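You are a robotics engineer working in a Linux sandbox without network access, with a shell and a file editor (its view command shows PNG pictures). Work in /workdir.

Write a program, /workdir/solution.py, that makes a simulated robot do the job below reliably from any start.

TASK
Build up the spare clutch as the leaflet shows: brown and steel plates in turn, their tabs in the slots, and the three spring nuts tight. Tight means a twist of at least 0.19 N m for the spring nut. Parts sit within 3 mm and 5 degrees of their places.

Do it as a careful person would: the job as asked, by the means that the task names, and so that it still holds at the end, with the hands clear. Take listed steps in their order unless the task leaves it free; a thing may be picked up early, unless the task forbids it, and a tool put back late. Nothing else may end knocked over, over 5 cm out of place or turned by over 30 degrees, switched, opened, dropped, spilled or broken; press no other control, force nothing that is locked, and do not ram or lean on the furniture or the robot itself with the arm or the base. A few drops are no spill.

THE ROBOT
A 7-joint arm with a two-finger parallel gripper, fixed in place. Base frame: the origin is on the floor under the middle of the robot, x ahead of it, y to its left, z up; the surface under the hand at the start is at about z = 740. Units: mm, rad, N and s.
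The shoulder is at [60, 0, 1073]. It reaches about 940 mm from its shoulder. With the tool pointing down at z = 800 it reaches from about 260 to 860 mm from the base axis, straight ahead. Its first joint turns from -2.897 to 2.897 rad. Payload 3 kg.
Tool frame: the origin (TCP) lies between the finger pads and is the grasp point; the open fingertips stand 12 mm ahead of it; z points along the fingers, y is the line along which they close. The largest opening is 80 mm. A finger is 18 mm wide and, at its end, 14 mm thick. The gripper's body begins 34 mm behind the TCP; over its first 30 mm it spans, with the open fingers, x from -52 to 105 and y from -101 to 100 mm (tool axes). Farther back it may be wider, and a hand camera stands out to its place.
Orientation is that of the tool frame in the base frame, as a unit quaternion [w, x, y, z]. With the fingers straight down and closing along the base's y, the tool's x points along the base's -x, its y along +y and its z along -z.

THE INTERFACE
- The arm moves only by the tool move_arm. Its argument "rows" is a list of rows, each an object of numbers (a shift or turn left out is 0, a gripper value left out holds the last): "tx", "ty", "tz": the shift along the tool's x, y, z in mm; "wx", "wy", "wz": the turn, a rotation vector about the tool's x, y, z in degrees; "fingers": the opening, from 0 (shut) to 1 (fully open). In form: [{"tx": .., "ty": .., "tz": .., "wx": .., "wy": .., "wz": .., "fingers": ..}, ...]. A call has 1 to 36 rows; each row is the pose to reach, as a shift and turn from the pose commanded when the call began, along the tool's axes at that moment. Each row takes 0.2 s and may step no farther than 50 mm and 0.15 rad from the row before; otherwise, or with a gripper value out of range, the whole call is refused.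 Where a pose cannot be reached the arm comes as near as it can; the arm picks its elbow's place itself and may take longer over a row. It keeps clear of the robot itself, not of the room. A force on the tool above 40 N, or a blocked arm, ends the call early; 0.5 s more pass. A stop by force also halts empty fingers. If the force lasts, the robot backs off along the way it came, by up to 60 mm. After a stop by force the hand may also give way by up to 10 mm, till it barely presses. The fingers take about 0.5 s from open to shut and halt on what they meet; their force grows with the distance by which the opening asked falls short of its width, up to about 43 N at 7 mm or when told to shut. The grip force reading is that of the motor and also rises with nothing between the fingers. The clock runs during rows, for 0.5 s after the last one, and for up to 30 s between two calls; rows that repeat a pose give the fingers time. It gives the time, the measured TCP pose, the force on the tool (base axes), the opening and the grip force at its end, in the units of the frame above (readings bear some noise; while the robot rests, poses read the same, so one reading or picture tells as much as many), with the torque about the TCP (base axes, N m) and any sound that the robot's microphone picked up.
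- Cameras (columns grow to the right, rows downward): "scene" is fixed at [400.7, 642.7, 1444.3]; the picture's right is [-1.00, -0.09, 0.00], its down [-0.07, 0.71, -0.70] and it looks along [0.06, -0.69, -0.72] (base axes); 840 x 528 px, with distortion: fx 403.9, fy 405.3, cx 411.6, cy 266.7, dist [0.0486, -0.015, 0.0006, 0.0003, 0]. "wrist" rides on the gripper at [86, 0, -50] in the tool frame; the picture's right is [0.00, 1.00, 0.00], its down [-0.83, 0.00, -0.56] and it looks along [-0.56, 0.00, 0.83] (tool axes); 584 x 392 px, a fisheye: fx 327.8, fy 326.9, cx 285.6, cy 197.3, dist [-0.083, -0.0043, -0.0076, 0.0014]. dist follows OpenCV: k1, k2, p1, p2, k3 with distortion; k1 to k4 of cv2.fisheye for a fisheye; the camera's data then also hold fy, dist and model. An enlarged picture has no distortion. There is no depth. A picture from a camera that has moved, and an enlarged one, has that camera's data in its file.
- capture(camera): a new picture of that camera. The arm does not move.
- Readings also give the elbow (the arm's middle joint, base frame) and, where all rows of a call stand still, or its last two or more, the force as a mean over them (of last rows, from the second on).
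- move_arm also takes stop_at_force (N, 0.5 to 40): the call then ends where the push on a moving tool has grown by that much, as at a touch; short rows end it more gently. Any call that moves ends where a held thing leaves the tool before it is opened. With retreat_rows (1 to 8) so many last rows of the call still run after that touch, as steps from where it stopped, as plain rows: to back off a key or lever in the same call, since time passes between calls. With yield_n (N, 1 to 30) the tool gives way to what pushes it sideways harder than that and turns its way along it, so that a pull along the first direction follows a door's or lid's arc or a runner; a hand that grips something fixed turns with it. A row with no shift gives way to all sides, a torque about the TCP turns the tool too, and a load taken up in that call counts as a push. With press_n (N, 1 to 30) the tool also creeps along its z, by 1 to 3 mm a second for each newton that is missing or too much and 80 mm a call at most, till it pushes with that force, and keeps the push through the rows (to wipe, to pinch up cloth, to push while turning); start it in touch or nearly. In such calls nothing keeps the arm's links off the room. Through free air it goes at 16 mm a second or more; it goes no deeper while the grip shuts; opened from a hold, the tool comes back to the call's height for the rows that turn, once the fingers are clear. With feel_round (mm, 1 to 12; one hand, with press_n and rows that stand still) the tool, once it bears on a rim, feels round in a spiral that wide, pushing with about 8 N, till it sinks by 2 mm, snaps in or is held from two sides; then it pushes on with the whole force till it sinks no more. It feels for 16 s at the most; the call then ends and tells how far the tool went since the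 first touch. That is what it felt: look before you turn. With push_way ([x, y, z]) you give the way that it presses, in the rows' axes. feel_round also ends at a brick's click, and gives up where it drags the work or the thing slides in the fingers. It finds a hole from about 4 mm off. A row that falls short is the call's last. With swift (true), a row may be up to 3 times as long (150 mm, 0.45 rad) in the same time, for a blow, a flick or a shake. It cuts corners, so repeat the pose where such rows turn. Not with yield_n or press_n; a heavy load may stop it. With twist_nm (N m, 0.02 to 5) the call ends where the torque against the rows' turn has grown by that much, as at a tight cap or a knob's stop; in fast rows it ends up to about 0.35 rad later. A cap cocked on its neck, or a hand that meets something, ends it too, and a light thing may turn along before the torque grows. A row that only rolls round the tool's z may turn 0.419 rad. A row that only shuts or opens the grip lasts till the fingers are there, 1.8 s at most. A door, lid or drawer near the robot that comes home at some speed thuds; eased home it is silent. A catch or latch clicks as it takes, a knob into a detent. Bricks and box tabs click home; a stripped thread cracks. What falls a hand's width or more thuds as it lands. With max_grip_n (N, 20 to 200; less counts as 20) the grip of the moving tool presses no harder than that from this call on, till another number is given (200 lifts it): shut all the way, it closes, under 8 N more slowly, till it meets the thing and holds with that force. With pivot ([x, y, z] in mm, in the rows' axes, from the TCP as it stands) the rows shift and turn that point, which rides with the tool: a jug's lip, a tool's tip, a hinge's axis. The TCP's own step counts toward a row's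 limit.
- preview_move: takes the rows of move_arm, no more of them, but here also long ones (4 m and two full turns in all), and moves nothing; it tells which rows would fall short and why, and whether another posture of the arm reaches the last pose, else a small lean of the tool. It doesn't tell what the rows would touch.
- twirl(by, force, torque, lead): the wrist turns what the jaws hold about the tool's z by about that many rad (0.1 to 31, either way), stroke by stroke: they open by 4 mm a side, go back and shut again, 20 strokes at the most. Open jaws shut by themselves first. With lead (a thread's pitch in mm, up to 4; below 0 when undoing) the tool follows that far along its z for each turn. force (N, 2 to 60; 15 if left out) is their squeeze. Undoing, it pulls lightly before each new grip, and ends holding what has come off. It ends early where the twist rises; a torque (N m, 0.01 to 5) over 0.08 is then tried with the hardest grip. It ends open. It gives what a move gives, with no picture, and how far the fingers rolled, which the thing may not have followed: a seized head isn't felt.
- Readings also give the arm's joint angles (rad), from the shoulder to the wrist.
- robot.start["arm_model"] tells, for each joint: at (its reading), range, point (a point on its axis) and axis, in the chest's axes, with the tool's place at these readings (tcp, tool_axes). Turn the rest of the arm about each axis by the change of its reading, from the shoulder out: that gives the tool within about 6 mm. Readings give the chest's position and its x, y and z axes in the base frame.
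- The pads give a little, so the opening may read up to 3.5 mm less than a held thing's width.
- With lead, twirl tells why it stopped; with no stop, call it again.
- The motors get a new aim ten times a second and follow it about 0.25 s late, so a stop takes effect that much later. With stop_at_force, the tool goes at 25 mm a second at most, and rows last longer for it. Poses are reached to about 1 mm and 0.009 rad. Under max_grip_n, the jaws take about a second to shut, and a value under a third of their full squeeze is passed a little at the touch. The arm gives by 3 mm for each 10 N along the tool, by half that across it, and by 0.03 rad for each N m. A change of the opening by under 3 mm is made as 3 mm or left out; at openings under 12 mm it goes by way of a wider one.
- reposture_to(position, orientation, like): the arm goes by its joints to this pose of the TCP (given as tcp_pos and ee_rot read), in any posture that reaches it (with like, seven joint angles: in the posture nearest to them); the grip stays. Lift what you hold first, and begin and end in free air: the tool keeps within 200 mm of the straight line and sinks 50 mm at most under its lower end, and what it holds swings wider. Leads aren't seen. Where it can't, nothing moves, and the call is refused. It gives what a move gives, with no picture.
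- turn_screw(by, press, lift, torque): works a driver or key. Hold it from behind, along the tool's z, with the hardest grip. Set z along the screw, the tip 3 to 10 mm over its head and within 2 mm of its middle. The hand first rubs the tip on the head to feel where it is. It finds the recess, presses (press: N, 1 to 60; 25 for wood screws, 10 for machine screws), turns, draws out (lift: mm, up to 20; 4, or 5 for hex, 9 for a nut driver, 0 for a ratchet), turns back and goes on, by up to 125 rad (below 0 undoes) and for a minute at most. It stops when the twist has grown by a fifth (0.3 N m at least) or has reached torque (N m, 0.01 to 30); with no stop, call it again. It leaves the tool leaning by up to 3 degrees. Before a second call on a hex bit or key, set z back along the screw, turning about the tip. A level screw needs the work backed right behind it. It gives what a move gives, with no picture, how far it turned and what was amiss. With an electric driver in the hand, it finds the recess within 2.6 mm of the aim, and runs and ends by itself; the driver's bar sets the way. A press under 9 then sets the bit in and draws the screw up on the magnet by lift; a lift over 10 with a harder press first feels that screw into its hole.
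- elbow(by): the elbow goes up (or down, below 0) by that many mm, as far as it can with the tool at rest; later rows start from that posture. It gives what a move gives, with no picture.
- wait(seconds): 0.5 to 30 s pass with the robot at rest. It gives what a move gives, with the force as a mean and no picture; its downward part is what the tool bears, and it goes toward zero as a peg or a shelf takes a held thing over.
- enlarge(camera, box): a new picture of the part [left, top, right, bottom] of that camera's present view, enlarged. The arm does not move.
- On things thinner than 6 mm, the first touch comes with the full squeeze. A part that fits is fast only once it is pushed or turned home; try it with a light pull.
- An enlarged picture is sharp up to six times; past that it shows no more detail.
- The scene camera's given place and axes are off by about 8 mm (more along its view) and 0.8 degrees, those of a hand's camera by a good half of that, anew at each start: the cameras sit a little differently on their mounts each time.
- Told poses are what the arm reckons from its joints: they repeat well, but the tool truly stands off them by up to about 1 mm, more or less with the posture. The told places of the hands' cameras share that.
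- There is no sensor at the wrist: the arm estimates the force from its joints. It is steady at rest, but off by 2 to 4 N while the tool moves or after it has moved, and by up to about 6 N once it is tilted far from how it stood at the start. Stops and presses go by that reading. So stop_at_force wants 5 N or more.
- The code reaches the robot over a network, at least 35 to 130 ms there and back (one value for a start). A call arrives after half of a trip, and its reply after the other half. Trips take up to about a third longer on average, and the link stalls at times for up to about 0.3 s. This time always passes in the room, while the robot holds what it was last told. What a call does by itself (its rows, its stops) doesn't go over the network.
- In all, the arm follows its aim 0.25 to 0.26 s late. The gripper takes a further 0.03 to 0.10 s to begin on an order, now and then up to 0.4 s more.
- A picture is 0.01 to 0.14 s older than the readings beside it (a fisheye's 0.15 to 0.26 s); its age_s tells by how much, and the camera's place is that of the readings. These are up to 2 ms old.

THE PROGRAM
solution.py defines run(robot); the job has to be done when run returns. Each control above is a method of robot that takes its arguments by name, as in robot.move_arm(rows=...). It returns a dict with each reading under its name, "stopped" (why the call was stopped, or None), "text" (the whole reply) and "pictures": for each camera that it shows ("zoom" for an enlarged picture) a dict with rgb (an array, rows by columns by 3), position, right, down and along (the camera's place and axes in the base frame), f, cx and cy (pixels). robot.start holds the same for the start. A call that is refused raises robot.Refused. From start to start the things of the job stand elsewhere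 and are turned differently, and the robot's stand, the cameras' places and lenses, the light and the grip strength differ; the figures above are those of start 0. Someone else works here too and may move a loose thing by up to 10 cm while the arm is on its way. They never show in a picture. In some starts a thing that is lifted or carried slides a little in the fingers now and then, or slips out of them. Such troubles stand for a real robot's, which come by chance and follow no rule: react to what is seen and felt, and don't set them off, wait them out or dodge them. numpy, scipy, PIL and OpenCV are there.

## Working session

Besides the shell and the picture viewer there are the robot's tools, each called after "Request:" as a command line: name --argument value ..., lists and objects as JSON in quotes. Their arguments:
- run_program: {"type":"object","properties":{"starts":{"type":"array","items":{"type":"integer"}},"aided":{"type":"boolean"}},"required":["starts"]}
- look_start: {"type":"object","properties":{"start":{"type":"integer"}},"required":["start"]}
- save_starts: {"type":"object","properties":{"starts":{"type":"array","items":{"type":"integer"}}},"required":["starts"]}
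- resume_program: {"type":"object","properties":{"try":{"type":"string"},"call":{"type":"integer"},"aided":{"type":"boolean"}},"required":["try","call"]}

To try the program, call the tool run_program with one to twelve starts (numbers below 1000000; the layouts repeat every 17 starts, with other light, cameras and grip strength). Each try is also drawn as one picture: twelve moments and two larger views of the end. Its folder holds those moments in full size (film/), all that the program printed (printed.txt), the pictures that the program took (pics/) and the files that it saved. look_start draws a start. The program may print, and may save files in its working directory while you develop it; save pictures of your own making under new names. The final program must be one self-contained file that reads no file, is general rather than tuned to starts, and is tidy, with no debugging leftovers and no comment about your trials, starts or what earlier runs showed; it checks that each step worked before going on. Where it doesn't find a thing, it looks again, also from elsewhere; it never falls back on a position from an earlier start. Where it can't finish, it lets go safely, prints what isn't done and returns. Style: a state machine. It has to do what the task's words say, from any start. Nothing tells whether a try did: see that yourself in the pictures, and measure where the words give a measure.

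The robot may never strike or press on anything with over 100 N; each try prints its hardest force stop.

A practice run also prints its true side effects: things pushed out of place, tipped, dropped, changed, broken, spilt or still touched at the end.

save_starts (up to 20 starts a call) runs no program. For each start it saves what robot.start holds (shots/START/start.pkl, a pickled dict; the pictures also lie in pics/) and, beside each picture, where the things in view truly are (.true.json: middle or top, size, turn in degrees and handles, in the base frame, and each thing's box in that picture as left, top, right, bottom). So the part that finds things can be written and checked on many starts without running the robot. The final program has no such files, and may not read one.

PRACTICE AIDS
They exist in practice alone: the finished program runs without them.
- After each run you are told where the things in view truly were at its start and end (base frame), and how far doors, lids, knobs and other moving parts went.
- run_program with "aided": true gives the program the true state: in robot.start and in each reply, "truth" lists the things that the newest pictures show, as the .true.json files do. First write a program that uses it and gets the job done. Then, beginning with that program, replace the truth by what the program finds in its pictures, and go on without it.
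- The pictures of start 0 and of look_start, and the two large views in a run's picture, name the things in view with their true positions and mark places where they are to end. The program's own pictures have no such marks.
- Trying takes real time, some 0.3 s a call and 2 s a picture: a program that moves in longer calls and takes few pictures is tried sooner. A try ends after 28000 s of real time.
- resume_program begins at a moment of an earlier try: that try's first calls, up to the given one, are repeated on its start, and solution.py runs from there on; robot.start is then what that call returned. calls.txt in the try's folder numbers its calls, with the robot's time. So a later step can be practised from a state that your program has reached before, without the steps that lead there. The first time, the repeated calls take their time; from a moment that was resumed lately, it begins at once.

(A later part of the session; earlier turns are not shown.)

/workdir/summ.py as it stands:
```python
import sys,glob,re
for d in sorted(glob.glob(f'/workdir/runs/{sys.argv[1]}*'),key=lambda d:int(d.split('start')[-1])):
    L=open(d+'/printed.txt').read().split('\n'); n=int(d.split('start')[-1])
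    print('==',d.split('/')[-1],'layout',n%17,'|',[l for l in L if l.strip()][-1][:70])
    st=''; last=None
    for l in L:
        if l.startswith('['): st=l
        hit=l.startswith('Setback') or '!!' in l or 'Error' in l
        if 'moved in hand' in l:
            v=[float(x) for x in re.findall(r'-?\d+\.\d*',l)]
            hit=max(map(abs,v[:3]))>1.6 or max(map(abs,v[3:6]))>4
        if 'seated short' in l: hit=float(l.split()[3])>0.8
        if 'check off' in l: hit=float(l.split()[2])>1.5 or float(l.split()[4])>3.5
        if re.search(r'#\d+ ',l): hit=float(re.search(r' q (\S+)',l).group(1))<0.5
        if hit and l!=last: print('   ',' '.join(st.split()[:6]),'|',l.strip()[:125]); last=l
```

```bash
cd /workdir && python3 summ.py 036 2>&1 | cut -c1-220 | head -120
```

```text
== 036_start34 layout 0 | The clutch is built and its three nuts are tight; the nut driver is ba
    [79] fit step 10 call 309 | seated short by 1.0 [-0.8 -0.6 -1. ] True
    [93] fit step 11 call 405 | seated short by 5.0 [-0.2 -0.3  0.7] True
    [93] fit step 11 call 405 | Setback: the nut caught on its way to its seat.
    [124] tighten step 13 call 586 | Setback: the socket does not sink over the nut.
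== 036_start35 layout 1 | Not done: 0 of 3 nuts are tight; still to be fitted: nothing. The nut 
    [11] park step 0 call 72 | moved in hand [-0.87 -0.    0.97] [-0.1  6.  -0.3] gap 14.7
    [15] fit step 0 call 88 | seated short by 1.0 [ 2.6 -2.   5.9] False
    [27] fit step 2 call 129 | moved in hand [-0.15  0.53  2.42] [ 1.8 -0.1 -1. ] gap 14.6
    [32] pick_to_fit step 3 call 142 | !! 148 move_arm stopped in row 5: the held thing left the tool; the commanded pose is now the measured one
    [32] pick_to_fit step 3 call 142 | Setback: the arm stopped on its way: stopped in row 5: the held thing left the tool; the commanded pose is now the measured o
    [45] pick_to_fit step 4 call 181 | !! 187 move_arm stopped in row 5: the held thing left the tool; the commanded pose is now the measured one
    [45] pick_to_fit step 4 call 181 | Setback: the arm stopped on its way: stopped in row 5: the held thing left the tool; the commanded pose is now the measured o
    [83] fit step 9 call 311 | !! 312 move_arm stopped in row 12: the held thing left the tool; the commanded pose is now the measured one
    [83] fit step 9 call 311 | Setback: the arm stopped on its way: stopped in row 12: the held thing left the tool; the commanded pose is now the measured 
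    [115] fit step 11 call 455 | moved in hand [ 3.05 -0.25 -1.29] [-0.1  6.8  0.1] gap 9.4
    [115] fit step 11 call 455 | moved in hand [ 2.41 -0.13 -1.26] [-0.2  0.9  0.2] gap 9.4
    [115] fit step 11 call 455 | seated short by 8.0 [ 0.8 -2.3 -0.4] True
    [115] fit step 11 call 455 | Setback: the nut caught on its way to its seat.
    [117] fit step 11 call 466 | seated short by 7.8 [ 1.4 -1.4 -0.5] True
    [117] fit step 11 call 466 | Setback: the nut caught on its way to its seat.
    [119] fit step 11 call 475 | #111 held nut v150 q 0.49 [498.  467.6 855.9] tilt 0.3 yaw 13.1 err [-5.  -2.4  1.2] tilt 6 yaw 44.0
    [119] fit step 11 call 475 | moved in hand [ 1.62 -0.01 -1.09] [ 0.1  0.  -0.1] gap 9.4
    [119] fit step 11 call 475 | seated short by 7.5 [ 1.3 -2.7  0.8] True
    [119] fit step 11 call 475 | Setback: the nut caught on its way to its seat.
    [121] fit step 11 call 484 | seated short by 7.6 [ 0.7 -2.4 -0.4] True
    [121] fit step 11 call 484 | Setback: the nut caught on its way to its seat.
    [123] park step 11 call 493 | moved in hand [-4.81  0.19  0.45] [  0.1 -12.   -0.2] gap 9.4
    [127] fit step 11 call 509 | moved in hand [-1.8  -0.02  3.51] [ 0.1 -0.8  0. ] gap 9.0
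    [155] right_driver step 13 call 691 | Setback: the arm stopped on its way: out of reach.
== 036_start36 layout 2 | The clutch is built and its three nuts are tight; the nut driver is ba
    [18] pick_to_fit step 2 call 90 | !! 96 move_arm stopped in row 6: the held thing left the tool; the commanded pose is now the measured one
    [18] pick_to_fit step 2 call 90 | Setback: the arm stopped on its way: stopped in row 6: the held thing left the tool; the commanded pose is now the measured o
    [50] fit step 6 call 193 | seated short by 16.2 [ 1.1  0.2 -0.6] True
    [50] fit step 6 call 193 | Setback: the pressure plate caught on its way to its seat.
    [52] fit step 6 call 201 | #49 held pressure plate v73 q 0.47 [625.  416.7 835.7] tilt 4.7 yaw 132.8 err [ 0.4 -0.  -0.5] tilt 5 yaw 71.0
    [52] fit step 6 call 201 | moved in hand [-1.29  0.2   0.1 ] [-0.1 -4.8  0.8] gap 22.1
    [64] fit step 8 call 243 | seated short by 13.8 [ 0.2 -1.3  1.5] True
    [70] park step 9 call 266 | moved in hand [-1.74 -0.53  1.6 ] [-0. -0.  0.] gap 13.6
    [123] tighten step 13 call 590 | #125 socket socket v155 q 0.44 [634.1 422.1 863.9] tilt 0.3 yaw 2.6
    [123] tighten step 13 call 590 | Setback: the socket does not sink over the nut.
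== 036_start42 layout 8 | The clutch is built and its three nuts are tight; the nut driver is ba
    [46] pick_to_park step 5 call 184 | #42 pregrasp pressure plate v67 q 0.12 [795.4 213.4 751.5] tilt 12.7 yaw 26.6 err [-16.1  74.7  11.2] tilt 0 yaw -162.0
    [46] pick_to_park step 5 call 184 | Setback: the pressure plate has moved.
    [135] tighten step 13 call 635 | #132 socket socket v169 q 0.43 [512.8 533.6 865.2] tilt 0.5 yaw 16.1
    [135] tighten step 13 call 635 | Setback: the socket does not sink over the nut.
== 036_start43 layout 9 | Not done: 0 of 3 nuts are tight; still to be fitted: nothing. The nut 
    [121] right_driver step 13 call 594 | Setback: the arm stopped on its way: out of reach.
== 036_start47 layout 13 | The clutch is built and its three nuts are tight; the nut driver is ba
    [49] park step 7 call 200 | moved in hand [ 0.44  0.14 -1.92] [ 0. -0.  0.] gap 13.7
    [53] park step 7 call 216 | moved in hand [-2.41  0.29  1.35] [0. 0. 0.] gap 13.7
    [97] fit step 11 call 422 | seated short by 5.1 [ 0.2 -1.1  2. ] True
    [97] fit step 11 call 422 | Setback: the nut caught on its way to its seat.
    [128] tighten step 13 call 625 | Setback: the socket does not sink over the nut.
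== 036_start49 layout 15 | Not done: 0 of 3 nuts are tight; still to be fitted: nothing. The nut 
    [65] park step 9 call 254 | moved in hand [-2.04 -0.02  0.83] [-0.  0. -0.] gap 13.6
    [125] right_driver step 13 call 605 | Setback: the nut driver did not come to stand.
    [133] lay_driver step 13 call 627 | !! 628 move_arm stopped in row 16: the held thing left the tool; the commanded pose is now the measured one
    [133] lay_driver step 13 call 627 | Setback: the arm stopped on its way: stopped in row 16: the held thing left the tool; the commanded pose is now the measured 
    [141] right_driver step 13 call 648 | Setback: the arm stopped on its way: stopped in row 23: the force on the tool passed its limit at 44 N (the readings are from
    [146] pick_driver step 13 call 659 | Setback: the fingers missed the nut driver.
    [155] tighten step 13 call 689 | #137 socket socket v178 q 0.39 [551.8 467.2 863.8] tilt 0.1 yaw 11.8
    [155] tighten step 13 call 689 | Setback: the nut driver's socket is not to be made out.
    [162] tighten step 13 call 715 | #141 socket socket v184 q 0.31 [479.4 474.1 863.9] tilt 0.3 yaw 11.9
    [162] tighten step 13 call 715 | Setback: the nut driver's socket is not to be made out.
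    [169] tighten step 13 call 737 | #144 socket socket v188 q 0.33 [551.3 466.6 864.6] tilt 0.3 yaw 12.1
    [169] tighten step 13 call 737 | Setback: the nut driver's socket is not to be made out.
    [175] right_driver step 13 call 759 | !! 761 move_arm stopped in row 6: the held thing left the tool; the commanded pose is now the measured one
    [175] right_driver step 13 call 759 | Setback: the nut driver did not come to stand.
== 036_start50 layout 16 | The clutch is built and its three nuts are tight; the nut driver is ba
    [61] fit step 9 call 239 | moved in hand [-1.88  0.1   1.  ] [ 0. -0. -0.] gap 14.4
    [61] fit step 9 call 239 | seated short by 2.5 [4.4 3.4 0.6] True
    [110] tighten step 13 call 547 | Setback: the socket does not sink over the nut.
```

```bash
cd /workdir && cat src/86_driver.py src/90_job.py
```

```text
# ----------------------------------------------------------------------------------------------
# Tightening the nuts with the nut driver
# ----------------------------------------------------------------------------------------------

SOCKET_END = -DRIVER_HALF * UP
TIGHT_TWIST = 0.34      # N m: what is asked, with room for the noise of the reading
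SOCKET_PRESS = 7.0


def socket_in_hand(bench):
    return apply(bench.held.frame, SOCKET_END)


def hang_driver(bench, end):
    """Notes that the driver runs from between the pads to this point of the tool's frame."""
    bench.held = Thing(DRIVER, pose(end, turn_onto(UP, end) @ turn(x=180)) @ pose(-SOCKET_END))


def upright_over(bench, point, yaw):
    """The tool's pose at which the driver stands upright with its socket at this point."""
    end = socket_in_hand(bench)
    rotation = hand_rotation(yaw) @ turn_onto(end, UP)
    return pose(point - rotation @ end, rotation)


def right_driver(bench):
    """The driver is taken aslant. This stands it on level ground and swings the hand up about the
    pads, till the fingers point along it."""
    arm, options = bench.arm, []
    for spot, swing in itertools.product(bench.terrain().level_spots(30), range(-90, 151, 30)):
        reach = flat_distance(spot, arm.kinematics.shoulder)
        if 380 < reach < 650 and bench.table.inset(spot) > 140 and spot[2] < bench.table.height + 20:
            options.append((flat_distance(spot, arm.position) / 100 + abs(swing) / 90, (spot, bench.bearing(spot) + swing)))
    _, best = cheapest(options, lambda option: 0.0, lambda option: bench.reaches(raised(upright_over(bench, *option), 20)))
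    if best is None:
        raise Setback("there is no spot on which to stand the nut driver")
    spot, yaw = best
    tool = upright_over(bench, spot, yaw)
    bench.travel(raised(tool, 15))
    if not arm.feel(raised(tool, -12), TOUCH) or not holds(bench):
        raise Setback("the nut driver did not come to stand")
    pressed = raised(arm.pose, -4)
    arm.run([pressed] * 3 + arm.path(pressed, pose(pressed[:3, 3], hand_rotation(yaw)), swing=3.0))
    print('      righted', arm.force, spot, arm.position)  # DEV
    hang_driver(bench, (arm.position[2] - spot[2]) * UP)
    lift_off(bench, 20)


def sight_socket(bench):
    """Measures where the socket hangs, across the camera's line of sight."""
    if not holds(bench):
        raise Setback("the nut driver slipped out of the fingers")
    expected = bench.arm.pose @ bench.held.frame @ pose(SOCKET_MIDDLE * UP)
    view = bench.eye.zoom(expected[:3, 3], 50)
    frame = search(SOCKET, view, [expected], 42, 0.3)[0][1]
    frame, quality = refine(SOCKET, [view], frame, (1, 1, 0.05, 0.1, 0.1, 0.1), (0.7, 0.5, 0.3, 0.2))
    debug('socket', [view], [(SOCKET, frame)], quality)  # DEV
    if quality < LEAST_QUALITY:
        raise DriverAskew("the nut driver's socket is not to be made out")
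    hang_driver(bench, apply(inverse(bench.arm.pose) @ frame, SOCKET_END - SOCKET_MIDDLE * UP))
    print('      socket', socket_in_hand(bench), 'gap', bench.arm.gap)  # DEV


def roll_driver(bench, angle, **options):
    """Turns the driver a little about its own axis, clockwise. Gives the twist that the arm then feels."""
    arm, hold = bench.arm, bench.held.frame
    arm.send([arm.pose @ hold @ pose(rotation=turn(z=-angle * share)) @ inverse(hold) for share in (0.5, 1, 1)], **options)
    if not holds(bench):
        raise Setback("the nut driver slipped out of the fingers")
    return arm.reply["torque"][2]


def set_socket(bench, index):
    """Brings the socket down on a nut and turns it till it sinks over the flats. Gives the twist that
    the arm reads while the driver turns freely."""
    arm, top = bench.arm, apply(stud_frame(bench, index), (NUT_SEAT + NUT_TOP) * UP)

    def way_to_nut():
        return top - apply(arm.pose, socket_in_hand(bench))

    def over(height):
        return shifted(arm.pose, way_to_nut() + height * UP)

    def depth():
        return way_to_nut()[2]

    bench.travel(upright_over(bench, top + 20 * UP, bench.bearing(top) + YAW_MIDDLE + 100))
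    sight_socket(bench)
    sight_basket(bench)
    top = apply(stud_frame(bench, index), (NUT_SEAT + NUT_TOP) * UP)
    idle = np.mean([roll_driver(bench, 3.0) for _ in range(6)])
    for height in (10, 3, 3, 3, 3):
        arm.go(over(height), stride=6.0)
        if not arm.feel(over(-14), TOUCH):
            raise DriverAskew("the socket missed the nut")
        print('      touch idle %.2f' % idle, way_to_nut().round(2))  # DEV
        if depth() < -0.9:
            # An early touch: the driver has slid down in the fingers.
            hang_driver(bench, socket_in_hand(bench) - depth() * unit(socket_in_hand(bench)))
            sight_socket(bench)
        elif depth() > 6.0 or math.hypot(*way_to_nut()[:2]) < 0.8:
            break
    depths = [depth(), depth()]
    while len(depths) < 20:
        sinking = depths[-1] > min(depths[-2] + 1.0, 6.0)
        roll_driver(bench, 0.0 if sinking else 5.0, press_n=SOCKET_PRESS)
        depths.append(depth())
        if min(depths[-2:]) > 6.0:
            print('      sunk', np.round(depths[2:], 1))  # DEV
            return idle
    raise Setback("the socket does not sink over the nut")


def drive(bench, idle):
    """Turns the nut on in small steps. Tells whether the twist rose enough."""
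    twists = []
    for _ in range(25):
        twists.append(roll_driver(bench, 4.0) - idle)
        if len(twists) > 2 and np.mean(twists[-3:]) > TIGHT_TWIST:
            break
    print('      twists', np.round(twists, 2), 'gap', bench.arm.gap)  # DEV
    roll_driver(bench, -4.0)
    bench.arm.go(raised(bench.arm.pose, 25), stride=4.0)
    return np.mean(twists[-3:]) > TIGHT_TWIST


def lay_driver(bench, home):
    """Sets the socket down and lowers the handle round it, so that the driver lies as at `home`, but a
    little further back, where its socket does not overhang. Gives it as it is expected to lie."""
    arm, end, terrain = bench.arm, socket_in_hand(bench), bench.terrain()
    home = home @ pose(12 * UP)
    foot, along, lying = apply(home, SOCKET_END), heading(home[:, 2]), 90 - tilt_of(home)
    for swing, pitch in itertools.chain(itertools.product((0,), (46, 38, 30, 15, 0)), itertools.product((180,), (-30, -15, 0))):
        rotation = hand_rotation(along + swing, pitch)
        x, _, z = turn(z=-along) @ rotation @ -end
        rise = heading((x, z))
        frames = [pose(foot + np.linalg.norm(end) * polar(math.cos(angle), along, math.sin(angle)), rotation)
                  for angle in np.radians(np.linspace(rise, lying + 0.3, 25))]
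        if (lying - 3 < rise < 65 and terrain.lift(apply(frames[-1], hand_points(arm.gap + RELEASE))) < 4
                and bench.reaches(raised(frames[0], 20), frames[-1])):
            break
    else:
        raise Setback("there is no way to lay the nut driver down")
    bench.travel(raised(frames[0], 20))
    arm.send(arm.path(arm.pose, frames[0], 3.0) + frames, stop_at_force=2 * TOUCH)
    print('      laid', swing, pitch, 'short', (arm.position - frames[-1][:3, 3]).round(1), arm.force, arm.reply['stopped'] is not None)  # DEV
    if arm.position[2] > frames[-1][2, 3] + 15:
        raise Setback("the nut driver caught on its way down")
    driver = Thing(DRIVER, home)
    bench.loose.append(driver)
    let_go(bench)
    return driver


# ----------------------------------------------------------------------------------------------
# The job, as a state machine: each state is a method that gives the next state
# ----------------------------------------------------------------------------------------------

MOST_SETBACKS = 8       # in any one step of the leaflet
MOST_TRIES = 14         # picks or rounds of screwing in any one step


class Job:
    def __init__(self, robot):
        self.bench = Bench(robot)
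        self.part = None                # the loose part that is being dealt with
        self.plan = None                # the grip on it and the tool's pose for that
        self.snug = self.tight = 0      # how many nuts are screwed down by hand, and how many tightened
        self.home = None                # the pose at which the nut driver lay before it was taken
        self.places = []                # lists of points still to be searched for a missing part
        self.lost = []                  # parts that were not where they were thought to be
        self.setback, self.failed = None, None
        self.counts = collections.Counter()

    @property
    def step(self):
        """The part that is to be fitted next, at its seat; after the last one, the nut driver."""
        return (STEPS + [Thing(DRIVER, self.home)])[len(self.bench.fitted)]

    def count(self, what):
        """Counts an event of the present step, and tells how often it has happened."""
        key = what, len(self.bench.fitted), self.snug, self.tight
        self.counts[key] += 1
        return self.counts[key]

    def run(self):
        state = self.calibrate
        state = resume(self, state)  # DEV
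        while state is not None:
            trace(self, state)  # DEV
            try:
                inject(self, state)  # DEV
                state = state()
            except (Setback, self.bench.robot.Refused) as setback:
                print("Setback: %s." % setback)
                if state == self.give_up:
                    return
                if state != self.recover:
                    self.setback, self.failed = setback, state
                state = self.recover if self.count("setback") <= MOST_SETBACKS else self.give_up

    def calibrate(self):
        calibrate_eye(self.bench, first_sight(self.bench))
        return self.map

    def map(self):
        map_bench(self.bench)
        return self.survey

    def survey(self):
        """Looks over both boards and round them for all loose things."""
        bench = self.bench
        plates = look_over(bench, lattice(bench, bench.plate_board.position, (-75, 75)))
        springs = look_over(bench, lattice(bench, bench.spring_board.position, (-175, 0, 175)))
        bench.plate_board, bench.spring_board = (
            Thing(board.shape, refine(board.shape, views, board.frame, (3, 3, 1, 0.1, 0.1, 1), (3, 2, 1.5, 1, 0.7, 0.5))[0])
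            for board, views in ((bench.plate_board, plates), (bench.spring_board, springs)))
        bench.loose = []
        take_stock(bench, plates + springs, self.phantoms())
        return self.choose

    def phantoms(self):
        """What was twice taken for a part at the same place, and was none."""
        return [a for a, b in itertools.combinations(self.lost, 2) if np.linalg.norm(a.position - b.position) < 8]

    def rummage(self):
        """Looks in and on the basket for what is missing."""
        bench = self.bench
        for shape in set(missing(bench)) - {DRIVER}:
            part = rummage(bench, shape, self.phantoms())
            if part and shape is self.step.shape and as_fitted(bench, self.step, part.frame) and self.count("found") < 3:
                self.places = []
                return self.check
            bench.loose += [part] * bool(part)
        return self.search

    def search(self):
        """Looks at the next of the places where a missing part may be."""
        if not self.places or not set(missing(self.bench)) - ({DRIVER} - {self.step.shape}):
            self.places = []
            return self.choose
        take_stock(self.bench, look_over(self.bench, self.places.pop(0)), self.phantoms())
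        return self.search

    def widen_search(self):
        """Tries in turn the boards, and the basket with the whole table."""
        bench = self.bench
        attempt = self.count("search")
        if attempt > 4:
            return self.give_up
        if attempt % 2:
            return self.survey
        rows = [[apply(bench.table.frame, (x, y, 0)) for x in np.arange(80 - bench.table.half[0], 150, 150)]
                for y in np.arange(90 - bench.table.half[1], bench.table.half[1], 165)]
        self.places = [a + b[::-1] for a, b in zip(rows[::2], rows[1::2] + [[]])]
        return self.rummage

    def choose(self):
        bench = self.bench
        if sum(part.shape is NUT for part in bench.fitted) > self.snug:
            return self.screw
        parts = [part for part in bench.loose if part.shape is self.step.shape]
        if not parts:
            return self.widen_search
        self.part = min(parts, key=lambda part: flat_distance(part.position, bench.basket.position))
        return self.inspect

    def inspect(self):
        bench = self.bench
        if self.count("try") > MOST_TRIES:
            return self.give_up
        part = inspect(bench, self.part)
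        bench.loose[bench.loose.index(self.part)] = self.part = part
        return self.plan_driver if part.shape is DRIVER else self.plan_part

    def plan_part(self):
        bench, part = self.bench, self.part
        others = [other for other in bench.loose if other is not part and other.shape is not DRIVER]
        for other in others:
            if lies_on(other, part):
                self.part = other
                return self.inspect
        self.plan = plan_to_fit(bench, part, self.step) if part.shape is self.step.shape else None
        if self.plan:
            return self.pick_to_fit
        self.plan = plan_to_lay(bench, part, tilt_of(part.frame) - 25)
        if self.plan:
            return self.pick_to_park
        # It cannot be set right from where it lies: it is carried or pushed elsewhere, the one way if not the other.
        ways = [(plan_to_lay, self.pick_to_park), (plan_nudge, self.nudge)]
        for plan, state in ways[::-1 if is_small(part.shape) and self.count("shift") % 3 == 0 else 1]:
            self.plan = plan(bench, part)
            if self.plan:
                return state
        raise Lost("there is no way to take the %s" % part.shape.name)

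    def nudge(self):
        index = self.bench.loose.index(self.part)
        self.bench.loose[index] = self.part = nudge(self.bench, self.part, *self.plan)
        return self.inspect

    def pick_to_fit(self):
        pick(self.bench, self.part, *self.plan)
        return self.fit

    def pick_to_park(self):
        pick(self.bench, self.part, *self.plan)
        return self.park

    def park(self):
        self.part = park(self.bench)
        return self.inspect if self.part.shape is self.step.shape else self.choose

    def fit(self):
        return self.check if bring_to_seat(self.bench, self.step) else self.park

    def check(self):
        part = check_seated(self.bench, self.step)
        if part is None:
            raise Setback("the %s is not in its seat" % self.step.shape.name)
        self.bench.fitted.append(part)
        return self.choose

    def screw(self):
        bench, arm = self.bench, self.bench.arm
        if self.count("try") > MOST_TRIES:
            return self.give_up
        height, corner = sight_nut(bench, self.snug)
        seated = height < NUT_SEAT + 0.8
        grip_nut(bench, self.snug, height, corner, 60 if seated else STROKE / 2)
        if not seated:
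            run_down(arm, 4)
        elif snug(arm):
            self.snug += 1
        arm.fingers(NUT_OPENING)
        lift_off(bench, 20)
        return self.choose

    def plan_driver(self):
        if self.tight == len(STUDS):
            off, askew = misfit(DRIVER, self.home, self.part.frame)
            print('      driver off %.1f askew %.1f' % (off, askew))  # DEV
            if off < 35 and askew < 20:
                return self.finish
        self.plan = plan_pick(self.bench, self.part, [(0.0, grip) for grip in grips_of(DRIVER)], lambda grip: 0.0)
        if self.plan is None:
            raise Lost("there is no way to take the nut driver")
        return self.pick_driver

    def pick_driver(self):
        pick(self.bench, self.part, *self.plan)
        if self.home is None:
            self.home = self.part.frame
        return self.right_driver if self.tight < len(STUDS) else self.lay_driver

    def right_driver(self):
        right_driver(self.bench)
        return self.tighten

    def tighten(self):
        if self.count("try") > MOST_TRIES:
            return self.give_up
        self.tight += int(drive(self.bench, set_socket(self.bench, self.tight)))
        return self.tighten if self.tight < len(STUDS) else self.lay_driver

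    def lay_driver(self):
        self.part = lay_driver(self.bench, self.home)
        return self.inspect

    def recover(self):
        """Gets the hand clear after a setback, and decides where to take up the work."""
        bench, arm = self.bench, self.bench.arm
        arm.wait()
        if self.failed in (self.calibrate, self.map):
            return self.failed
        if self.failed == self.screw:
            arm.fingers(NUT_OPENING)
        dropped = bench.held is not None and not holds(bench)
        if dropped:
            where, bench.held = apply(arm.pose, bench.held.position), None
        lowest = apply(arm.pose, bench.carried_points())[:, 2].min()
        lift_off(bench, max(5.0, bench.table.height + BASKET_FLOOR + STUD_TOP + 18 - lowest))
        if isinstance(self.setback, BasketLost):
            if bench.held is not None and bench.held.shape in RINGS + (COVER,):
                park(bench)
            find_basket_again(bench)
        if bench.held is not None and bench.held.shape is DRIVER:
            return self.tighten if self.failed == self.tighten and not isinstance(self.setback, DriverAskew) else self.lay_driver
        if bench.held is not None:
            return self.fit if self.failed in (self.pick_to_fit, self.fit) and self.count("refit") < 4 else self.park
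        if isinstance(self.setback, Lost):
            bench.loose.remove(self.part)
            self.lost.append(self.part)
            where = self.part.position
        elif self.failed == self.check:
            where = bench.basket.position
        elif not dropped:
            return self.choose
        self.places = [lattice(bench, where, (-45, 45)), lattice(bench, where, (-150, 0, 150))]
        return self.rummage if flat_distance(where, bench.basket.position) < 110 else self.search

    def finish(self):
        lift_off(self.bench, 120)
        print("The clutch is built and its three nuts are tight; the nut driver is back in its place.")

    def give_up(self):
        bench = self.bench
        left = [step.shape.name for step in STEPS[len(bench.fitted):]]
        print("Not done: %d of 3 nuts are tight; still to be fitted: %s.%s" % (
            self.tight, ", ".join(left) or "nothing", "" if self.home is None else " The nut driver may be out of place."))
        with contextlib.suppress(Setback, bench.robot.Refused):
            if holds(bench) and bench.held.shape is DRIVER:
                lay_driver(bench, self.home)
            elif holds(bench):
                park(bench)
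        if holds(bench):
            bench.arm.feel(raised(bench.arm.pose, bench.table.height - bench.arm.position[2]), TOUCH, 4.0)
        let_go(bench)


def run(robot):
    robot = Dev(robot)  # DEV
    try:  # DEV
        Job(robot).run()
    finally:  # DEV
        robot.save()  # DEV
```

```bash
cd /workdir && cat src/10_geometry.py src/20_arm.py src/60_bench.py
```

```text
import collections
import contextlib
import functools
import itertools
import math

import cv2
import numpy as np
from scipy import ndimage, optimize, spatial
from scipy.spatial.transform import Rotation

# ----------------------------------------------------------------------------------------------
# Geometry. Poses are 4 x 4 matrices, lengths are in mm, angles in degrees.
# ----------------------------------------------------------------------------------------------

UP = np.array([0.0, 0.0, 1.0])


def pose(position=(0, 0, 0), rotation=None):
    result = np.eye(4)
    result[:3, 3] = position
    if rotation is not None:
        result[:3, :3] = rotation
    return result


def turn(x=0.0, y=0.0, z=0.0):
    """The rotation matrix of a rotation vector."""
    return cv2.Rodrigues(np.radians([x, y, z]).astype(float))[0]


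def turn_vector(rotation):
    return Rotation.from_matrix(rotation[:3, :3]).as_rotvec(degrees=True)


def turn_onto(source, target):
    """The smallest rotation that takes one direction to another."""
    axis = np.cross(source, target)
    size = np.linalg.norm(axis)
    return turn(*(axis / size * angle_between(source, target))) if size > 1e-9 else np.eye(3)


def inverse(frame):
    return pose(-frame[:3, :3].T @ frame[:3, 3], frame[:3, :3].T)


def apply(frame, points):
    return np.asarray(points, float) @ frame[:3, :3].T + frame[:3, 3]


def shifted(frame, shift):
    return pose(frame[:3, 3] + shift, frame[:3, :3])


def raised(frame, height):
    return shifted(frame, height * UP)


def unit(vector):
    return np.asarray(vector, float) / (np.linalg.norm(vector, axis=-1, keepdims=True) + 1e-12)


def angle_between(a, b):
    return math.degrees(math.atan2(np.linalg.norm(np.cross(a, b)), np.dot(a, b)))


def heading(vector):
    return math.degrees(math.atan2(vector[1], vector[0]))


def polar(radius, angle, z=0.0):
    return np.array([radius * math.cos(math.radians(angle)), radius * math.sin(math.radians(angle)), z])


def wrap(angle, period=360.0):
    return (angle + period / 2) % period - period / 2


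def tilt_of(frame):
    return angle_between(frame[:3, 2], UP)


def flat_distance(a, b):
    return math.hypot(a[0] - b[0], a[1] - b[1])


def hand_rotation(yaw, pitch=0.0):
    """Fingers down, the camera looking along yaw. A positive pitch leans the hand away from the
    camera, so that the camera rises and looks down more steeply."""
    return turn(z=yaw) @ turn(y=pitch) @ np.diag([-1.0, 1.0, -1.0])


class Setback(Exception):
    """A step did not work out; the message says how."""


# ----------------------------------------------------------------------------------------------
# The arm
# ----------------------------------------------------------------------------------------------

FULL_GAP = 80.0
FINGERTIP = 12.0
MAX_ROWS = 36
YAW_MIDDLE = 45.0       # the middle of the last joint's range, as a yaw from the arm's own heading


class Kinematics:
    """Tells whether the arm reaches a pose with some room left in every joint."""

    MARGIN = np.array([0.15, 0.1, 0.3, 0.1, 0.3, 0.25, 0.1])
    STRETCHED_ELBOW = 0.62

    def __init__(self, start):
        model = start["arm_model"]
        chest = pose(start["chest position"])
        self.zero = np.array(model["at"])
        self.points = apply(chest, model["point"])
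        self.axes = unit(model["axis"])
        self.tool = chest @ pose(model["tcp"], Rotation.from_matrix(np.array(model["tool_axes"]).T).as_matrix())
        self.shoulder = self.points[1]
        self.low, self.high = np.array(model["range"]).T + [self.MARGIN, -self.MARGIN]
        self.low[3] = self.STRETCHED_ELBOW

    def forward(self, joints):
        frame = np.eye(4)
        axes, points = np.zeros((7, 3)), np.zeros((7, 3))
        for i in range(7):
            axes[i], points[i] = frame[:3, :3] @ self.axes[i], apply(frame, self.points[i])
            rotation = cv2.Rodrigues(self.axes[i] * (joints[i] - self.zero[i]))[0]
            frame = frame @ pose(self.points[i] - rotation @ self.points[i], rotation)
        return frame @ self.tool, axes, points

    def bearing(self, position):
        return heading(position - self.shoulder)

    def split(self, frame):
        """A tool pose's yaw, counted the way the last joint can turn, and its lean from that yaw."""
        lean = turn_onto(-UP, frame[:3, 2])
        middle = self.bearing(frame[:3, 3]) + YAW_MIDDLE
        return middle + wrap(heading(-(lean.T @ frame[:3, 0])) - middle), turn_vector(lean)

    def solve(self, frame):
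        """The joint angles of an elbow-up posture at this pose, or None."""
        bearing = self.bearing(frame[:3, 3])
        yaw, lean = self.split(frame)
        joints = np.array([math.radians(bearing), 0.3, 0.0, 2.1, 0.0, 0.75, math.radians(bearing - yaw)])
        stiffness = np.array([1.0, 1.0, 0.3, 1.0, 1.0, 1.0, 1.0])
        for share in [0.0, 0.25, 0.5, 0.75] + [1.0] * 16:
            now, axes, points = self.forward(joints)
            rotation = turn(*(share * lean)) @ hand_rotation(yaw)
            error = np.r_[(frame[:3, 3] - now[:3, 3]) / 300, cv2.Rodrigues(rotation @ now[:3, :3].T)[0].ravel()]
            if share == 1.0 and np.abs(error).max() < 1e-3:
                return joints
            jacobian = np.vstack([np.cross(axes, now[:3, 3] - points).T / 300, axes.T]) * stiffness
            step = stiffness * (jacobian.T @ np.linalg.solve(jacobian @ jacobian.T + 1e-4 * np.eye(6), error))
            joints = np.clip(joints + step * min(1.0, 0.5 / np.abs(step).max()), self.low, self.high)
        return None

    def reaches(self, *frames):
        return all(self.solve(frame) is not None for frame in frames)


class Arm:
    """Moves the tool to poses in the base frame and keeps the latest readings."""

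    def __init__(self, robot):
        self.robot = robot
        self.kinematics = Kinematics(robot.start)
        self.read(robot.start)

    def read(self, reply):
        w, x, y, z = reply["ee_rot"]
        self.reply = reply
        self.pose = pose(reply["tcp_pos"], Rotation.from_quat([x, y, z, w]).as_matrix())
        self.position = self.pose[:3, 3]
        self.gap = reply["finger_gap"]
        self.force = np.array(reply.get("mean force", reply["force"]))
        return reply

    def send(self, frames, gap=None, **options):
        """Runs through the poses. Tells whether it came to the last one without a stop."""
        origin = self.pose
        for first in range(0, len(frames), MAX_ROWS):
            chunk = frames[first:first + MAX_ROWS]
            rows = []
            for frame in chunk:
                relative = inverse(origin) @ frame
                values = np.round(np.r_[relative[:3, 3], turn_vector(relative)], 3).tolist()
                rows.append(dict(zip(("tx", "ty", "tz", "wx", "wy", "wz"), values)))
                if gap is not None:
                    rows[-1]["fingers"] = float(np.clip(gap / FULL_GAP, 0.0, 1.0))
            reply = self.read(self.robot.move_arm(rows=rows, **options))
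            if reply["stopped"] or "out of reach" in reply["text"]:
                return False
            origin = chunk[-1]
        return True

    def path(self, start, goal, stride=40.0, swing=7.5):
        """Poses along a straight line that sets out and arrives gently."""
        (yaw_0, lean_0), (yaw_1, lean_1) = self.kinematics.split(start), self.kinematics.split(goal)
        shift = goal[:3, 3] - start[:3, 3]
        rows = max(np.linalg.norm(shift) / stride, (abs(yaw_1 - yaw_0) + np.linalg.norm(lean_1 - lean_0)) / swing)
        count = math.ceil(rows + 1.0)
        speeds = np.minimum(1.0, np.minimum(np.arange(count) + 0.5, count - np.arange(count) - 0.5))
        return [pose(start[:3, 3] + s * shift,
                     turn(*(lean_0 + s * (lean_1 - lean_0))) @ hand_rotation(yaw_0 + s * (yaw_1 - yaw_0)))
                for s in np.cumsum(speeds) / speeds.sum()]

    def run(self, frames, gap=None):
        """Runs through the poses and comes to rest; a stop on the way is a setback."""
        if not self.send(frames + frames[-1:] * 3, gap):
            raise Setback("the arm stopped on its way: %s" % (self.reply["stopped"] or "out of reach"))

    def go(self, goal, gap=None, stride=40.0):
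        self.run(self.path(self.pose, goal, stride), gap)

    def feel(self, goal, force=6.0, stride=2.0):
        """Creeps towards the goal. Tells whether it met something on the way."""
        return not self.send(self.path(self.pose, goal, stride, 2.0) + [goal], stop_at_force=force)

    def fingers(self, gap, **options):
        self.read(self.robot.move_arm(rows=[{"fingers": float(np.clip(gap / FULL_GAP, 0.0, 1.0))}] * 3, **options))

    def roll(self, angle, step, **options):
        """Turns the tool about its own axis, clockwise seen from behind. Tells whether it got there."""
        angles = np.linspace(0.0, angle, math.ceil(abs(angle) / step) + 1)[1:].tolist() + [angle]
        return not self.read(self.robot.move_arm(rows=[{"wz": value} for value in angles], **options))["stopped"]

    def wait(self, seconds=0.5):
        self.read(self.robot.wait(seconds=seconds))


# ----------------------------------------------------------------------------------------------
# The bench: what is known of it, and moving and looking about on it
# ----------------------------------------------------------------------------------------------

CRUISE = 55.0           # the least height over the table of anything that moves from place to place
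LOW_CRUISE = 33.0       # the same with a small part in the hand, which would bounce and roll if it fell far


class Bench:
    def __init__(self, robot):
        self.robot = robot
        self.arm = Arm(robot)
        self.eye = Eye(robot, self.arm)
        self.reaches, self.bearing = self.arm.kinematics.reaches, self.arm.kinematics.bearing
        self.table = self.basket = self.leaflet = self.plate_board = self.spring_board = None
        self.loose = []         # the parts that lie about, and the nut driver
        self.fitted = []        # the parts in the basket, in the leaflet's order
        self.held = None        # the part in the hand, with its pose in the tool's frame
        self.held_width = 0.0

    def things(self):
        return [self.basket, self.leaflet, self.plate_board, self.spring_board] + self.loose + self.fitted

    def terrain(self, *without):
        return terrain_of(self.table, *(thing for thing in self.things() if thing not in without))

    def put_basket(self, frame):
        """Notes the basket's new pose; what is fitted goes with it."""
        move = frame @ inverse(self.basket.frame)
        self.basket, self.fitted = Thing(BASKET, frame), [Thing(thing.shape, move @ thing.frame) for thing in self.fitted]

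    def carried_points(self, gap=None):
        points = hand_points(self.arm.gap, gap)
        return points if self.held is None else np.vstack([points, self.held.skin(5)])

    def travel(self, goal, gap=None):
        """Rises clear, goes across low over whatever stands in the way, and comes down at the goal.
        Where the leaflet or a wall is in the way, it keeps to the table's front."""
        terrain, points, table = self.terrain(), self.carried_points(gap), self.table
        cruise = LOW_CRUISE if self.held is not None and is_small(self.held.shape) else CRUISE
        start, detour = self.arm.pose, []
        for frame in (start, goal):
            x, y, z = apply(inverse(table.frame), frame[:3, 3])
            inner = (min(x, -110.0), np.clip(y, 260 - table.half[1], table.half[1] - 260), z)
            detour.append(pose(apply(table.frame, inner), frame[:3, :3]))
        for route in ([goal], detour + [goal]):
            frames = [start]
            for stop in route:
                frames += self.arm.path(frames[-1], stop, 30.0)
            clouds = (apply(frame, points) for frame in frames)
            lifts = [max(terrain.lift(cloud, 16) + 10, table.height + cruise - cloud[:, 2].min()) for cloud in clouds]
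            if max(lifts) < 220:
                break
        else:
            raise Setback("there is no free way")
        heights = np.array([frame[2, 3] for frame in frames])
        apart = np.abs(np.subtract.outer(range(len(frames)), range(len(frames))))
        clear = (heights + lifts - 25.0 * np.maximum(apart - 1, 0)).max(axis=1)
        frames = [raised(frame, max(0.0, lift)) for frame, lift in zip(frames, clear - heights)]
        self.arm.run(self.arm.path(start, frames[0], 25.0) + frames[1:] + self.arm.path(frames[-1], goal, 25.0), gap)

    def viewpoint(self, point, distance, slant, yaw=None, avoid=(), target=None):
        """A tool pose from which the camera sees the point from about that far, looking `slant` degrees
        off the vertical, near this yaw and well apart from the camera places to avoid."""
        terrain = self.terrain(target)
        hand = self.carried_points()
        spots = point + np.array([polar(5.0, angle) for angle in (0, 90, 180, 270)])
        yaw = self.bearing(point) if yaw is None else yaw
        options = []
        for swing, extra, stretch in itertools.product(range(-150, 181, 30), (0, 12, 24), (1.0, 1.25, 1.5)):
            rise = np.clip(34.0 - slant - extra, -6.0, 12.0)
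            frame = self.eye.aimed_at(point, distance * stretch, yaw + swing, 34.0 - slant - extra - rise, rise)
            eye = apply(frame, self.eye.mount[:3, 3])
            sameness = sum(max(0.0, 36.0 - angle_between(eye - point, other - point)) for other in avoid)
            options.append((abs(swing) / 60 + extra / 8 + 8 * (stretch - 1) + sameness / 4, frame, eye))
        best = (np.inf, None)
        for cost, frame, eye in sorted(options, key=lambda option: option[0]):
            if cost < best[0] and terrain.room(apply(frame, hand), 12.0) >= 8:
                cost += 12 * (1 - terrain.in_sight(eye, spots))
                if cost < best[0] and self.reaches(frame):
                    best = (cost, frame)
        if best[1] is None:
            raise Setback("there is no place to look from")
        return best[1]

    def look(self, point, radius, distance=150.0, slant=25.0, **options):
        """Goes where the camera sees the point well, and takes an enlarged picture."""
        self.travel(self.viewpoint(point, distance, slant, **options))
        return self.eye.zoom(point, radius)
```

```bash
cd /workdir && cat src/70_plan.py
```

```text
# ----------------------------------------------------------------------------------------------
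# Choosing how to take a part and how to put it down
# ----------------------------------------------------------------------------------------------

RING_MIDDLE = (RING_INNER + RING_OUTER) / 2
STACK = 12.2
SPRING_FOOT = STACK + COVER_THICKNESS
THREAD_START, NUT_SEAT = 40.0, SPRING_FOOT + 2 * SPRING_HALF

# The leaflet's steps: each part and its seat in the basket's frame.
STEPS = ([Thing(PUSHER, pose((BOSS_TOP + HEAD_HALF) * UP))]
         + [Thing(shape, pose(height * UP)) for shape, height in
            ((BROWN, -0.3), (STEEL, 2.5), (BROWN, 4.3), (STEEL, 7.3), (BROWN, 9.2), (COVER, STACK))]
         + [Thing(SPRING, pose(stud + (SPRING_FOOT + SPRING_HALF) * UP)) for stud in STUDS]
         + [Thing(NUT, pose(stud + THREAD_START * UP)) for stud in STUDS])

RINGS = (BROWN, STEEL)
GRIP_SYMMETRY = {BROWN: 60, STEEL: 60, COVER: 120, PUSHER: 15, SPRING: 15, NUT: 60, DRIVER: 4}
SEAT_SYMMETRY = {**GRIP_SYMMETRY, NUT: 15}
# The tilts at which a part comes to rest, and from how far off it falls into each.
RESTING_TILTS = {BROWN: {0: 27}, STEEL: {0: 27}, COVER: {0: 27}, PUSHER: {46: 27, 90: 27, 180: 27},
                 SPRING: {0: 27, 90: 27}, NUT: {0: 48, 105: 27, 180: 27}}
ROOM_COST = {-1: math.inf, 0: 6.0, 1: 3.0, 2: 1.2, 4: 0.3, 8: 0.0, 16: 0.0}
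RELEASE = 8.0           # by how much the fingers open to let go
NUDGE = 32              # how far a part that cannot be gripped is pushed


class Grip:
    """A way to take a part: the tool's pose in the part's frame, the part's width between the pads, the
    opening with which to come, and how awkward all that is."""

    def __init__(self, tool, width, opening, cost):
        self.tool, self.width, self.opening, self.cost = tool, width, opening, cost
        self.slant = angle_between(tool[:3, 2], -UP)


def pinches_flange(tool):
    """Whether pads at this pose in the nut's frame would close on its flange rather than its flats."""
    chord = np.outer(np.linspace(-7, 7, 15), np.cross(tool[:3, 1], UP))
    x, _, z = apply(inverse(tool), np.vstack([chord, chord + FLANGE_TOP * UP])).T
    return bool(((abs(x) < 10.2) & (z < FINGERTIP + 1.2)).any())


def grip_places(shape):
    """Where a part can be taken: a frame on it with y along the closing line, the part's width there,
    the angles at which the hand may stand about that line, and how awkward the place is."""
    if shape in RINGS:
        return [(pose(polar(RING_MIDDLE, 30 + aside), turn(z=30 + aside + side)), RING_OUTER - RING_INNER,
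                 range(-20, 21, 10), abs(aside) / 10) for aside in (0, -10, 10) for side in (90, -90)]
    if shape is COVER:
        return [(pose(12.5 * UP, turn(z=spin)), 2 * KNOB_RADIUS, range(-40, 41, 10), 0.0) for spin in range(0, 120, 15)]
    if shape is DRIVER:
        return [(pose(height * UP), 2 * HANDLE_RADIUS, (slant, -slant), (slant - 40) / 4 + (92 - height) / 5)
                for height in (92, 80, 68) for slant in (41, 48, 57, 70, 90)]
    all_round, (bottom, top) = range(-180, 180, 10), {PUSHER: (STEM_END, HEAD_HALF), NUT: (0, NUT_TOP),
                                                      SPRING: (-SPRING_HALF, SPRING_HALF)}[shape]
    places = [(pose((top + bottom) / 2 * UP, turn(x=side)), top - bottom, range(0, GRIP_SYMMETRY[shape], 15), 3.0)
              for side in (90, -90)]
    across = [slant for slant in all_round if 45 < abs(slant) < 135]
    if shape is NUT:
        places += [(pose(height * UP, turn(z=spin)), HEX_FLATS, range(-40, 41, 10) if spin else all_round, abs(spin) / 8 + cost)
                   for spin in (0, -12, 12, -24, 24) for height, cost in ((7.0, 0.0), (9.5, 2.0))]
        return places + [(pose(FLANGE_TOP / 2 * UP, turn(z=spin)), 2 * FLANGE_RADIUS, across if spin % 15 else all_round, 3.0)
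                         for spin in range(0, 60, 5)]
    radius, shift = (HEAD_RADIUS, 2.5) if shape is PUSHER else (SPRING_RADIUS, 4.5)
    return places + [(pose(height * UP, turn(z=spin)), 2 * radius, across if spin else all_round, cost)
                     for height, cost in ((0, 0.0), (shift, 1.5), (-shift, 1.5)) for spin in (0, 5, 10)]


@functools.cache
def grips_of(shape):
    """The grips on a part, for one of the turns about its axis that are alike."""
    offsets, depths = (0, -3, 3, -5.5, 5.5), {3.5: 0.0, 2.0: 0.8, 0.7: 5.0}
    if shape in RINGS:
        offsets, depths = (0,), {3.0: 0.0, 1.5: 2.0, -0.7: 6.0, -1.3: 10.0}
    elif shape is DRIVER:
        offsets, depths = (0,), {FINGERTIP: 0.0, FINGERTIP - 3: 2.0}
    grips = []
    for frame, width, slants, cost in grip_places(shape):
        for slant, offset, depth in itertools.product(slants, offsets, depths):
            tool = frame @ pose(rotation=hand_rotation(0, slant)) @ pose((-offset, 0, depth - FINGERTIP))
            if width != HEX_FLATS or not pinches_flange(tool):
                grips += [Grip(tool, width, width + spare, cost + extra + abs(offset) / 6 + depths[depth])
                          for spare, extra in ((14.0, 0.0), (8.0, 1.5))]
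    return grips


def spins(frame, step):
    return [frame @ pose(rotation=turn(z=spin)) for spin in range(0, 360, step)]


def posture_cost(bench, tool):
    """Least for a hand that points down, with the wrist in the middle of its range."""
    pitch, roll = math.degrees(math.atan2(tool[2, 0], -tool[2, 2])), math.degrees(math.asin(np.clip(tool[2, 1], -1, 1)))
    if not (-36 < pitch < 52 and abs(roll) < 26):
        return math.inf
    swing = wrap(heading(tool[:3, 1]) - 90 - bench.bearing(tool[:3, 3]) - YAW_MIDDLE / 2)
    return abs(pitch) / 25 + abs(roll) / 10 + abs(swing) / 150


def cheapest(options, further, feasible=lambda option: True):
    """Of pairs of a cost and an option, the feasible one that costs least with its further cost."""
    best = (math.inf, None)
    for cost, option in sorted(options, key=lambda pair: pair[0]):
        if cost >= best[0]:
            break
        cost += further(option)
        if cost < best[0] and feasible(option):
            best = (cost, option)
    return best


def plan_seating(bench, step, hold, width, near=None):
    """How to bring a part, held like this, to its seat, rather with the hand turned as in `near`: the
    cost, and the tool's pose at the seat with the height over it at which the part is let go."""
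    terrain, points = bench.terrain(), hand_points(width + RELEASE, width)
    options = []
    for seat in spins(bench.basket.frame @ step.frame, SEAT_SYMMETRY[step.shape]):
        tool = seat @ inverse(hold)
        cost = posture_cost(bench, tool) + (0.0 if near is None else min(3.0, angle_between(tool[:3, 1], near[:3, 1]) / 5))
        if cost < math.inf:
            drop = max(0.0, terrain.lift(apply(tool, points)) + 1.0)
            if drop < (28.0 if step.shape in RINGS else 2.5):
                options.append((cost + drop / 4, (tool, drop)))

    def further(option):
        cost = ROOM_COST[terrain.room(apply(raised(*option), points))]
        if step.shape is PUSHER:
            tool = raised(option[0], 8)
            cost += 4 * (1 - terrain.in_sight(apply(tool, bench.eye.mount[:3, 3]), Thing(PUSHER, tool @ hold).skin(90)))
        return cost

    return cheapest(options, further, lambda option: bench.reaches(raised(*option), raised(option[0], 60)))


def plan_laying(hold, shape, below=math.inf):
    """How to lay a part, held like this, on level ground so that it comes to rest as nearly upright as
    can be: the cost, and the hand's pitch with the tool's height over the ground."""
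    part = apply(hold, shape.edges[:, :3])
    options = []
    for pitch in (0, -10, 10, -20, 20, -31, 30, 40, 47):
        upward = np.array([math.sin(math.radians(pitch)), 0.0, -math.cos(math.radians(pitch))])
        tilt = angle_between(hold[:3, 2], upward)
        tilt = min(tilt, 180 - tilt) if shape is SPRING else tilt
        height = max(-(part @ upward).min(), 1.5 - (HAND_CORNERS @ upward).min())
        drop = height + (part @ upward).min()
        options += [(rest / 3 + (5 * abs(tilt - rest) + 27 * drop) / span + abs(pitch) / 40, (pitch, height))
                    for rest, span in RESTING_TILTS[shape].items()
                    if rest < below and abs(tilt - rest) < span and drop < span / 5.5]
    return min(options, key=lambda pair: pair[0], default=(math.inf, None))


def plan_pick(bench, part, grips, sequel, *without):
    """The best of these grips on a part as it lies and the tool's pose for it, or None. The grips come
    as pairs with a further cost; `sequel` gives the cost of what is to follow with a grip."""
    beside, around = bench.terrain(part, *without), bench.terrain(*without)
    sequel = functools.cache(sequel)
    options = []
    for frame, (cost, grip) in itertools.product(spins(part.frame, GRIP_SYMMETRY[part.shape]), grips):
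        tool = frame @ grip.tool
        if tool[2, 2] < -0.55:
            options.append((cost + grip.cost + posture_cost(bench, tool), (grip, tool)))

    def further(option):
        grip, tool = option
        room = around.room(apply(tool, hand_points(grip.opening)))
        room = room if room < 0 else min(room, beside.room(apply(tool, hand_points(grip.width))))
        return math.inf if room < 0 else ROOM_COST[room] + sequel(grip)

    return cheapest(options, further, lambda option: bench.reaches(option[1], raised(option[1], 45)))[1]


def plan_to_fit(bench, part, step, *without):
    grips = [(grip.slant / 20, grip) for grip in grips_of(part.shape) if grip.slant < 45]
    return plan_pick(bench, part, grips, lambda grip: plan_seating(bench, step, inverse(grip.tool), grip.width)[0], *without)


def plan_to_lay(bench, part, below=math.inf, *without):
    """A grip with which the part can be laid down again so that it rests at a tilt below this."""
    costs = ((plan_laying(inverse(grip.tool), part.shape, below)[0], grip) for grip in grips_of(part.shape))
    return plan_pick(bench, part, [pair for pair in costs if pair[0] < math.inf], lambda grip: 0.0, *without)


def parking_spots(bench, shape, margin):
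    """Level ground with this margin round the shape, and for a plate also the free pairs of rails."""
    terrain = bench.terrain()
    spots = terrain.level_spots(shape.radius + margin)
    spots = list(spots[bench.table.inset(spots) > shape.radius + 40])
    for board, seats in ((bench.plate_board, PLATE_SEATS), (bench.spring_board, SPRING_SEATS)):
        rails = [apply(board.frame, (x, y, RAIL_HEIGHT)) for x, y in seats if not is_small(shape)]
        spots += [spot for spot in rails if terrain.lift(spot + shape.skin[::7] * (1, 1, 0), 8) < 1.5]
    return spots


def plan_parking(bench):
    """The tool's pose at which to lay the held part on a free and handy spot."""
    arm, held, terrain = bench.arm, bench.held, bench.terrain()
    _, laying = plan_laying(held.frame, held.shape)
    pitch, height = laying or (0, max(FINGERTIP + 1.5, held.skin()[:, 2].max()))
    hand = hand_points(arm.gap + RELEASE)
    for margin in (60, 35, 10):
        options = []
        for spot, swing in itertools.product(parking_spots(bench, held.shape, margin), range(-90, 151, 30)):
            reach = flat_distance(spot, arm.kinematics.shoulder)
            if 280 < reach < 740:
                rotation = hand_rotation(bench.bearing(spot) + swing, pitch)
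                tool = pose(spot + height * UP - (rotation @ held.position) * (1, 1, 0), rotation)
                edge = max(0.0, 170 - bench.table.inset(spot))
                options.append((flat_distance(spot, arm.position) / 200 + abs(reach - 520) / 100 + abs(swing) / 150 + edge / 50, tool))
        _, tool = cheapest(options, lambda tool: 0.0 if terrain.room(apply(tool, hand), 0.3) >= 4 else math.inf,
                           lambda tool: bench.reaches(tool, raised(tool, 45)))
        if tool is not None:
            return tool
    raise Setback("there is no free spot for the %s" % held.shape.name)


def plan_nudge(bench, part):
    """How to push a part, with the fingers shut, to where there is more room for them: the tool's first
    and last pose, or None."""
    terrain, hand, body = bench.terrain(part), hand_points(0.0), part.skin(3)
    tips = hand[hand[:, 2] > 0]
    options = []
    for way, swing, pitch in itertools.product(range(0, 360, 30), range(-90, 181, 30), (0, -18, 18, -33, 36)):
        push, rotation = polar(1.0, way), hand_rotation(bench.bearing(part.position) + swing, pitch)
        behind = ((body - part.position) @ push).min() - (tips @ rotation.T @ push).max() - 3
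        tool = pose(part.position + behind * push, rotation)
        goal = part.position + NUDGE * push
        crowding = terrain.height(goal + np.array([polar(25, a) for a in range(0, 360, 45)]), 8) > body[:, 2].min() + 2
        inward = flat_distance(goal, bench.arm.kinematics.shoulder) - flat_distance(part.position, bench.arm.kinematics.shoulder)
        if bench.table.inset(goal) > 80 and all(terrain.lift(body + k * push) < terrain.lift(body) + 1.5 for k in range(4, NUDGE, 4)):
            options.append((crowding.sum() + inward / 15 + abs(pitch) / 25 + abs(swing) / 150, [tool, push]))

    def further(option):
        tool, push = option
        lift = max(terrain.lift(apply(shifted(tool, k * push), hand), 1) for k in range(0, NUDGE + 4, 6))
        option[0] = tool = raised(tool, lift + 1.0)
        overlap = body[:, 2].max() - apply(tool, tips)[:, 2].min()
        return 6.0 / overlap if overlap > 2.5 and bench.terrain().room(apply(tool, hand)) >= 1 else math.inf

    _, best = cheapest(options, further, lambda option: bench.reaches(option[0], raised(option[0], 45)))
    return best and (best[0], shifted(best[0], (NUDGE + 3) * best[1]))


def lies_on(upper, lower):
    """Whether one thing lies over another, so that the other cannot be lifted straight up."""
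    if flat_distance(upper.position, lower.position) > upper.shape.radius + lower.shape.radius:
        return False
    above, below = upper.skin(3), lower.skin(3)
    distances, nearest = spatial.cKDTree(above[:, :2]).query(below[:, :2], distance_upper_bound=0.8)
    shared = np.isfinite(distances)
    return shared.sum() > 12 and np.mean(above[nearest[shared], 2] - below[shared, 2]) > 0
```

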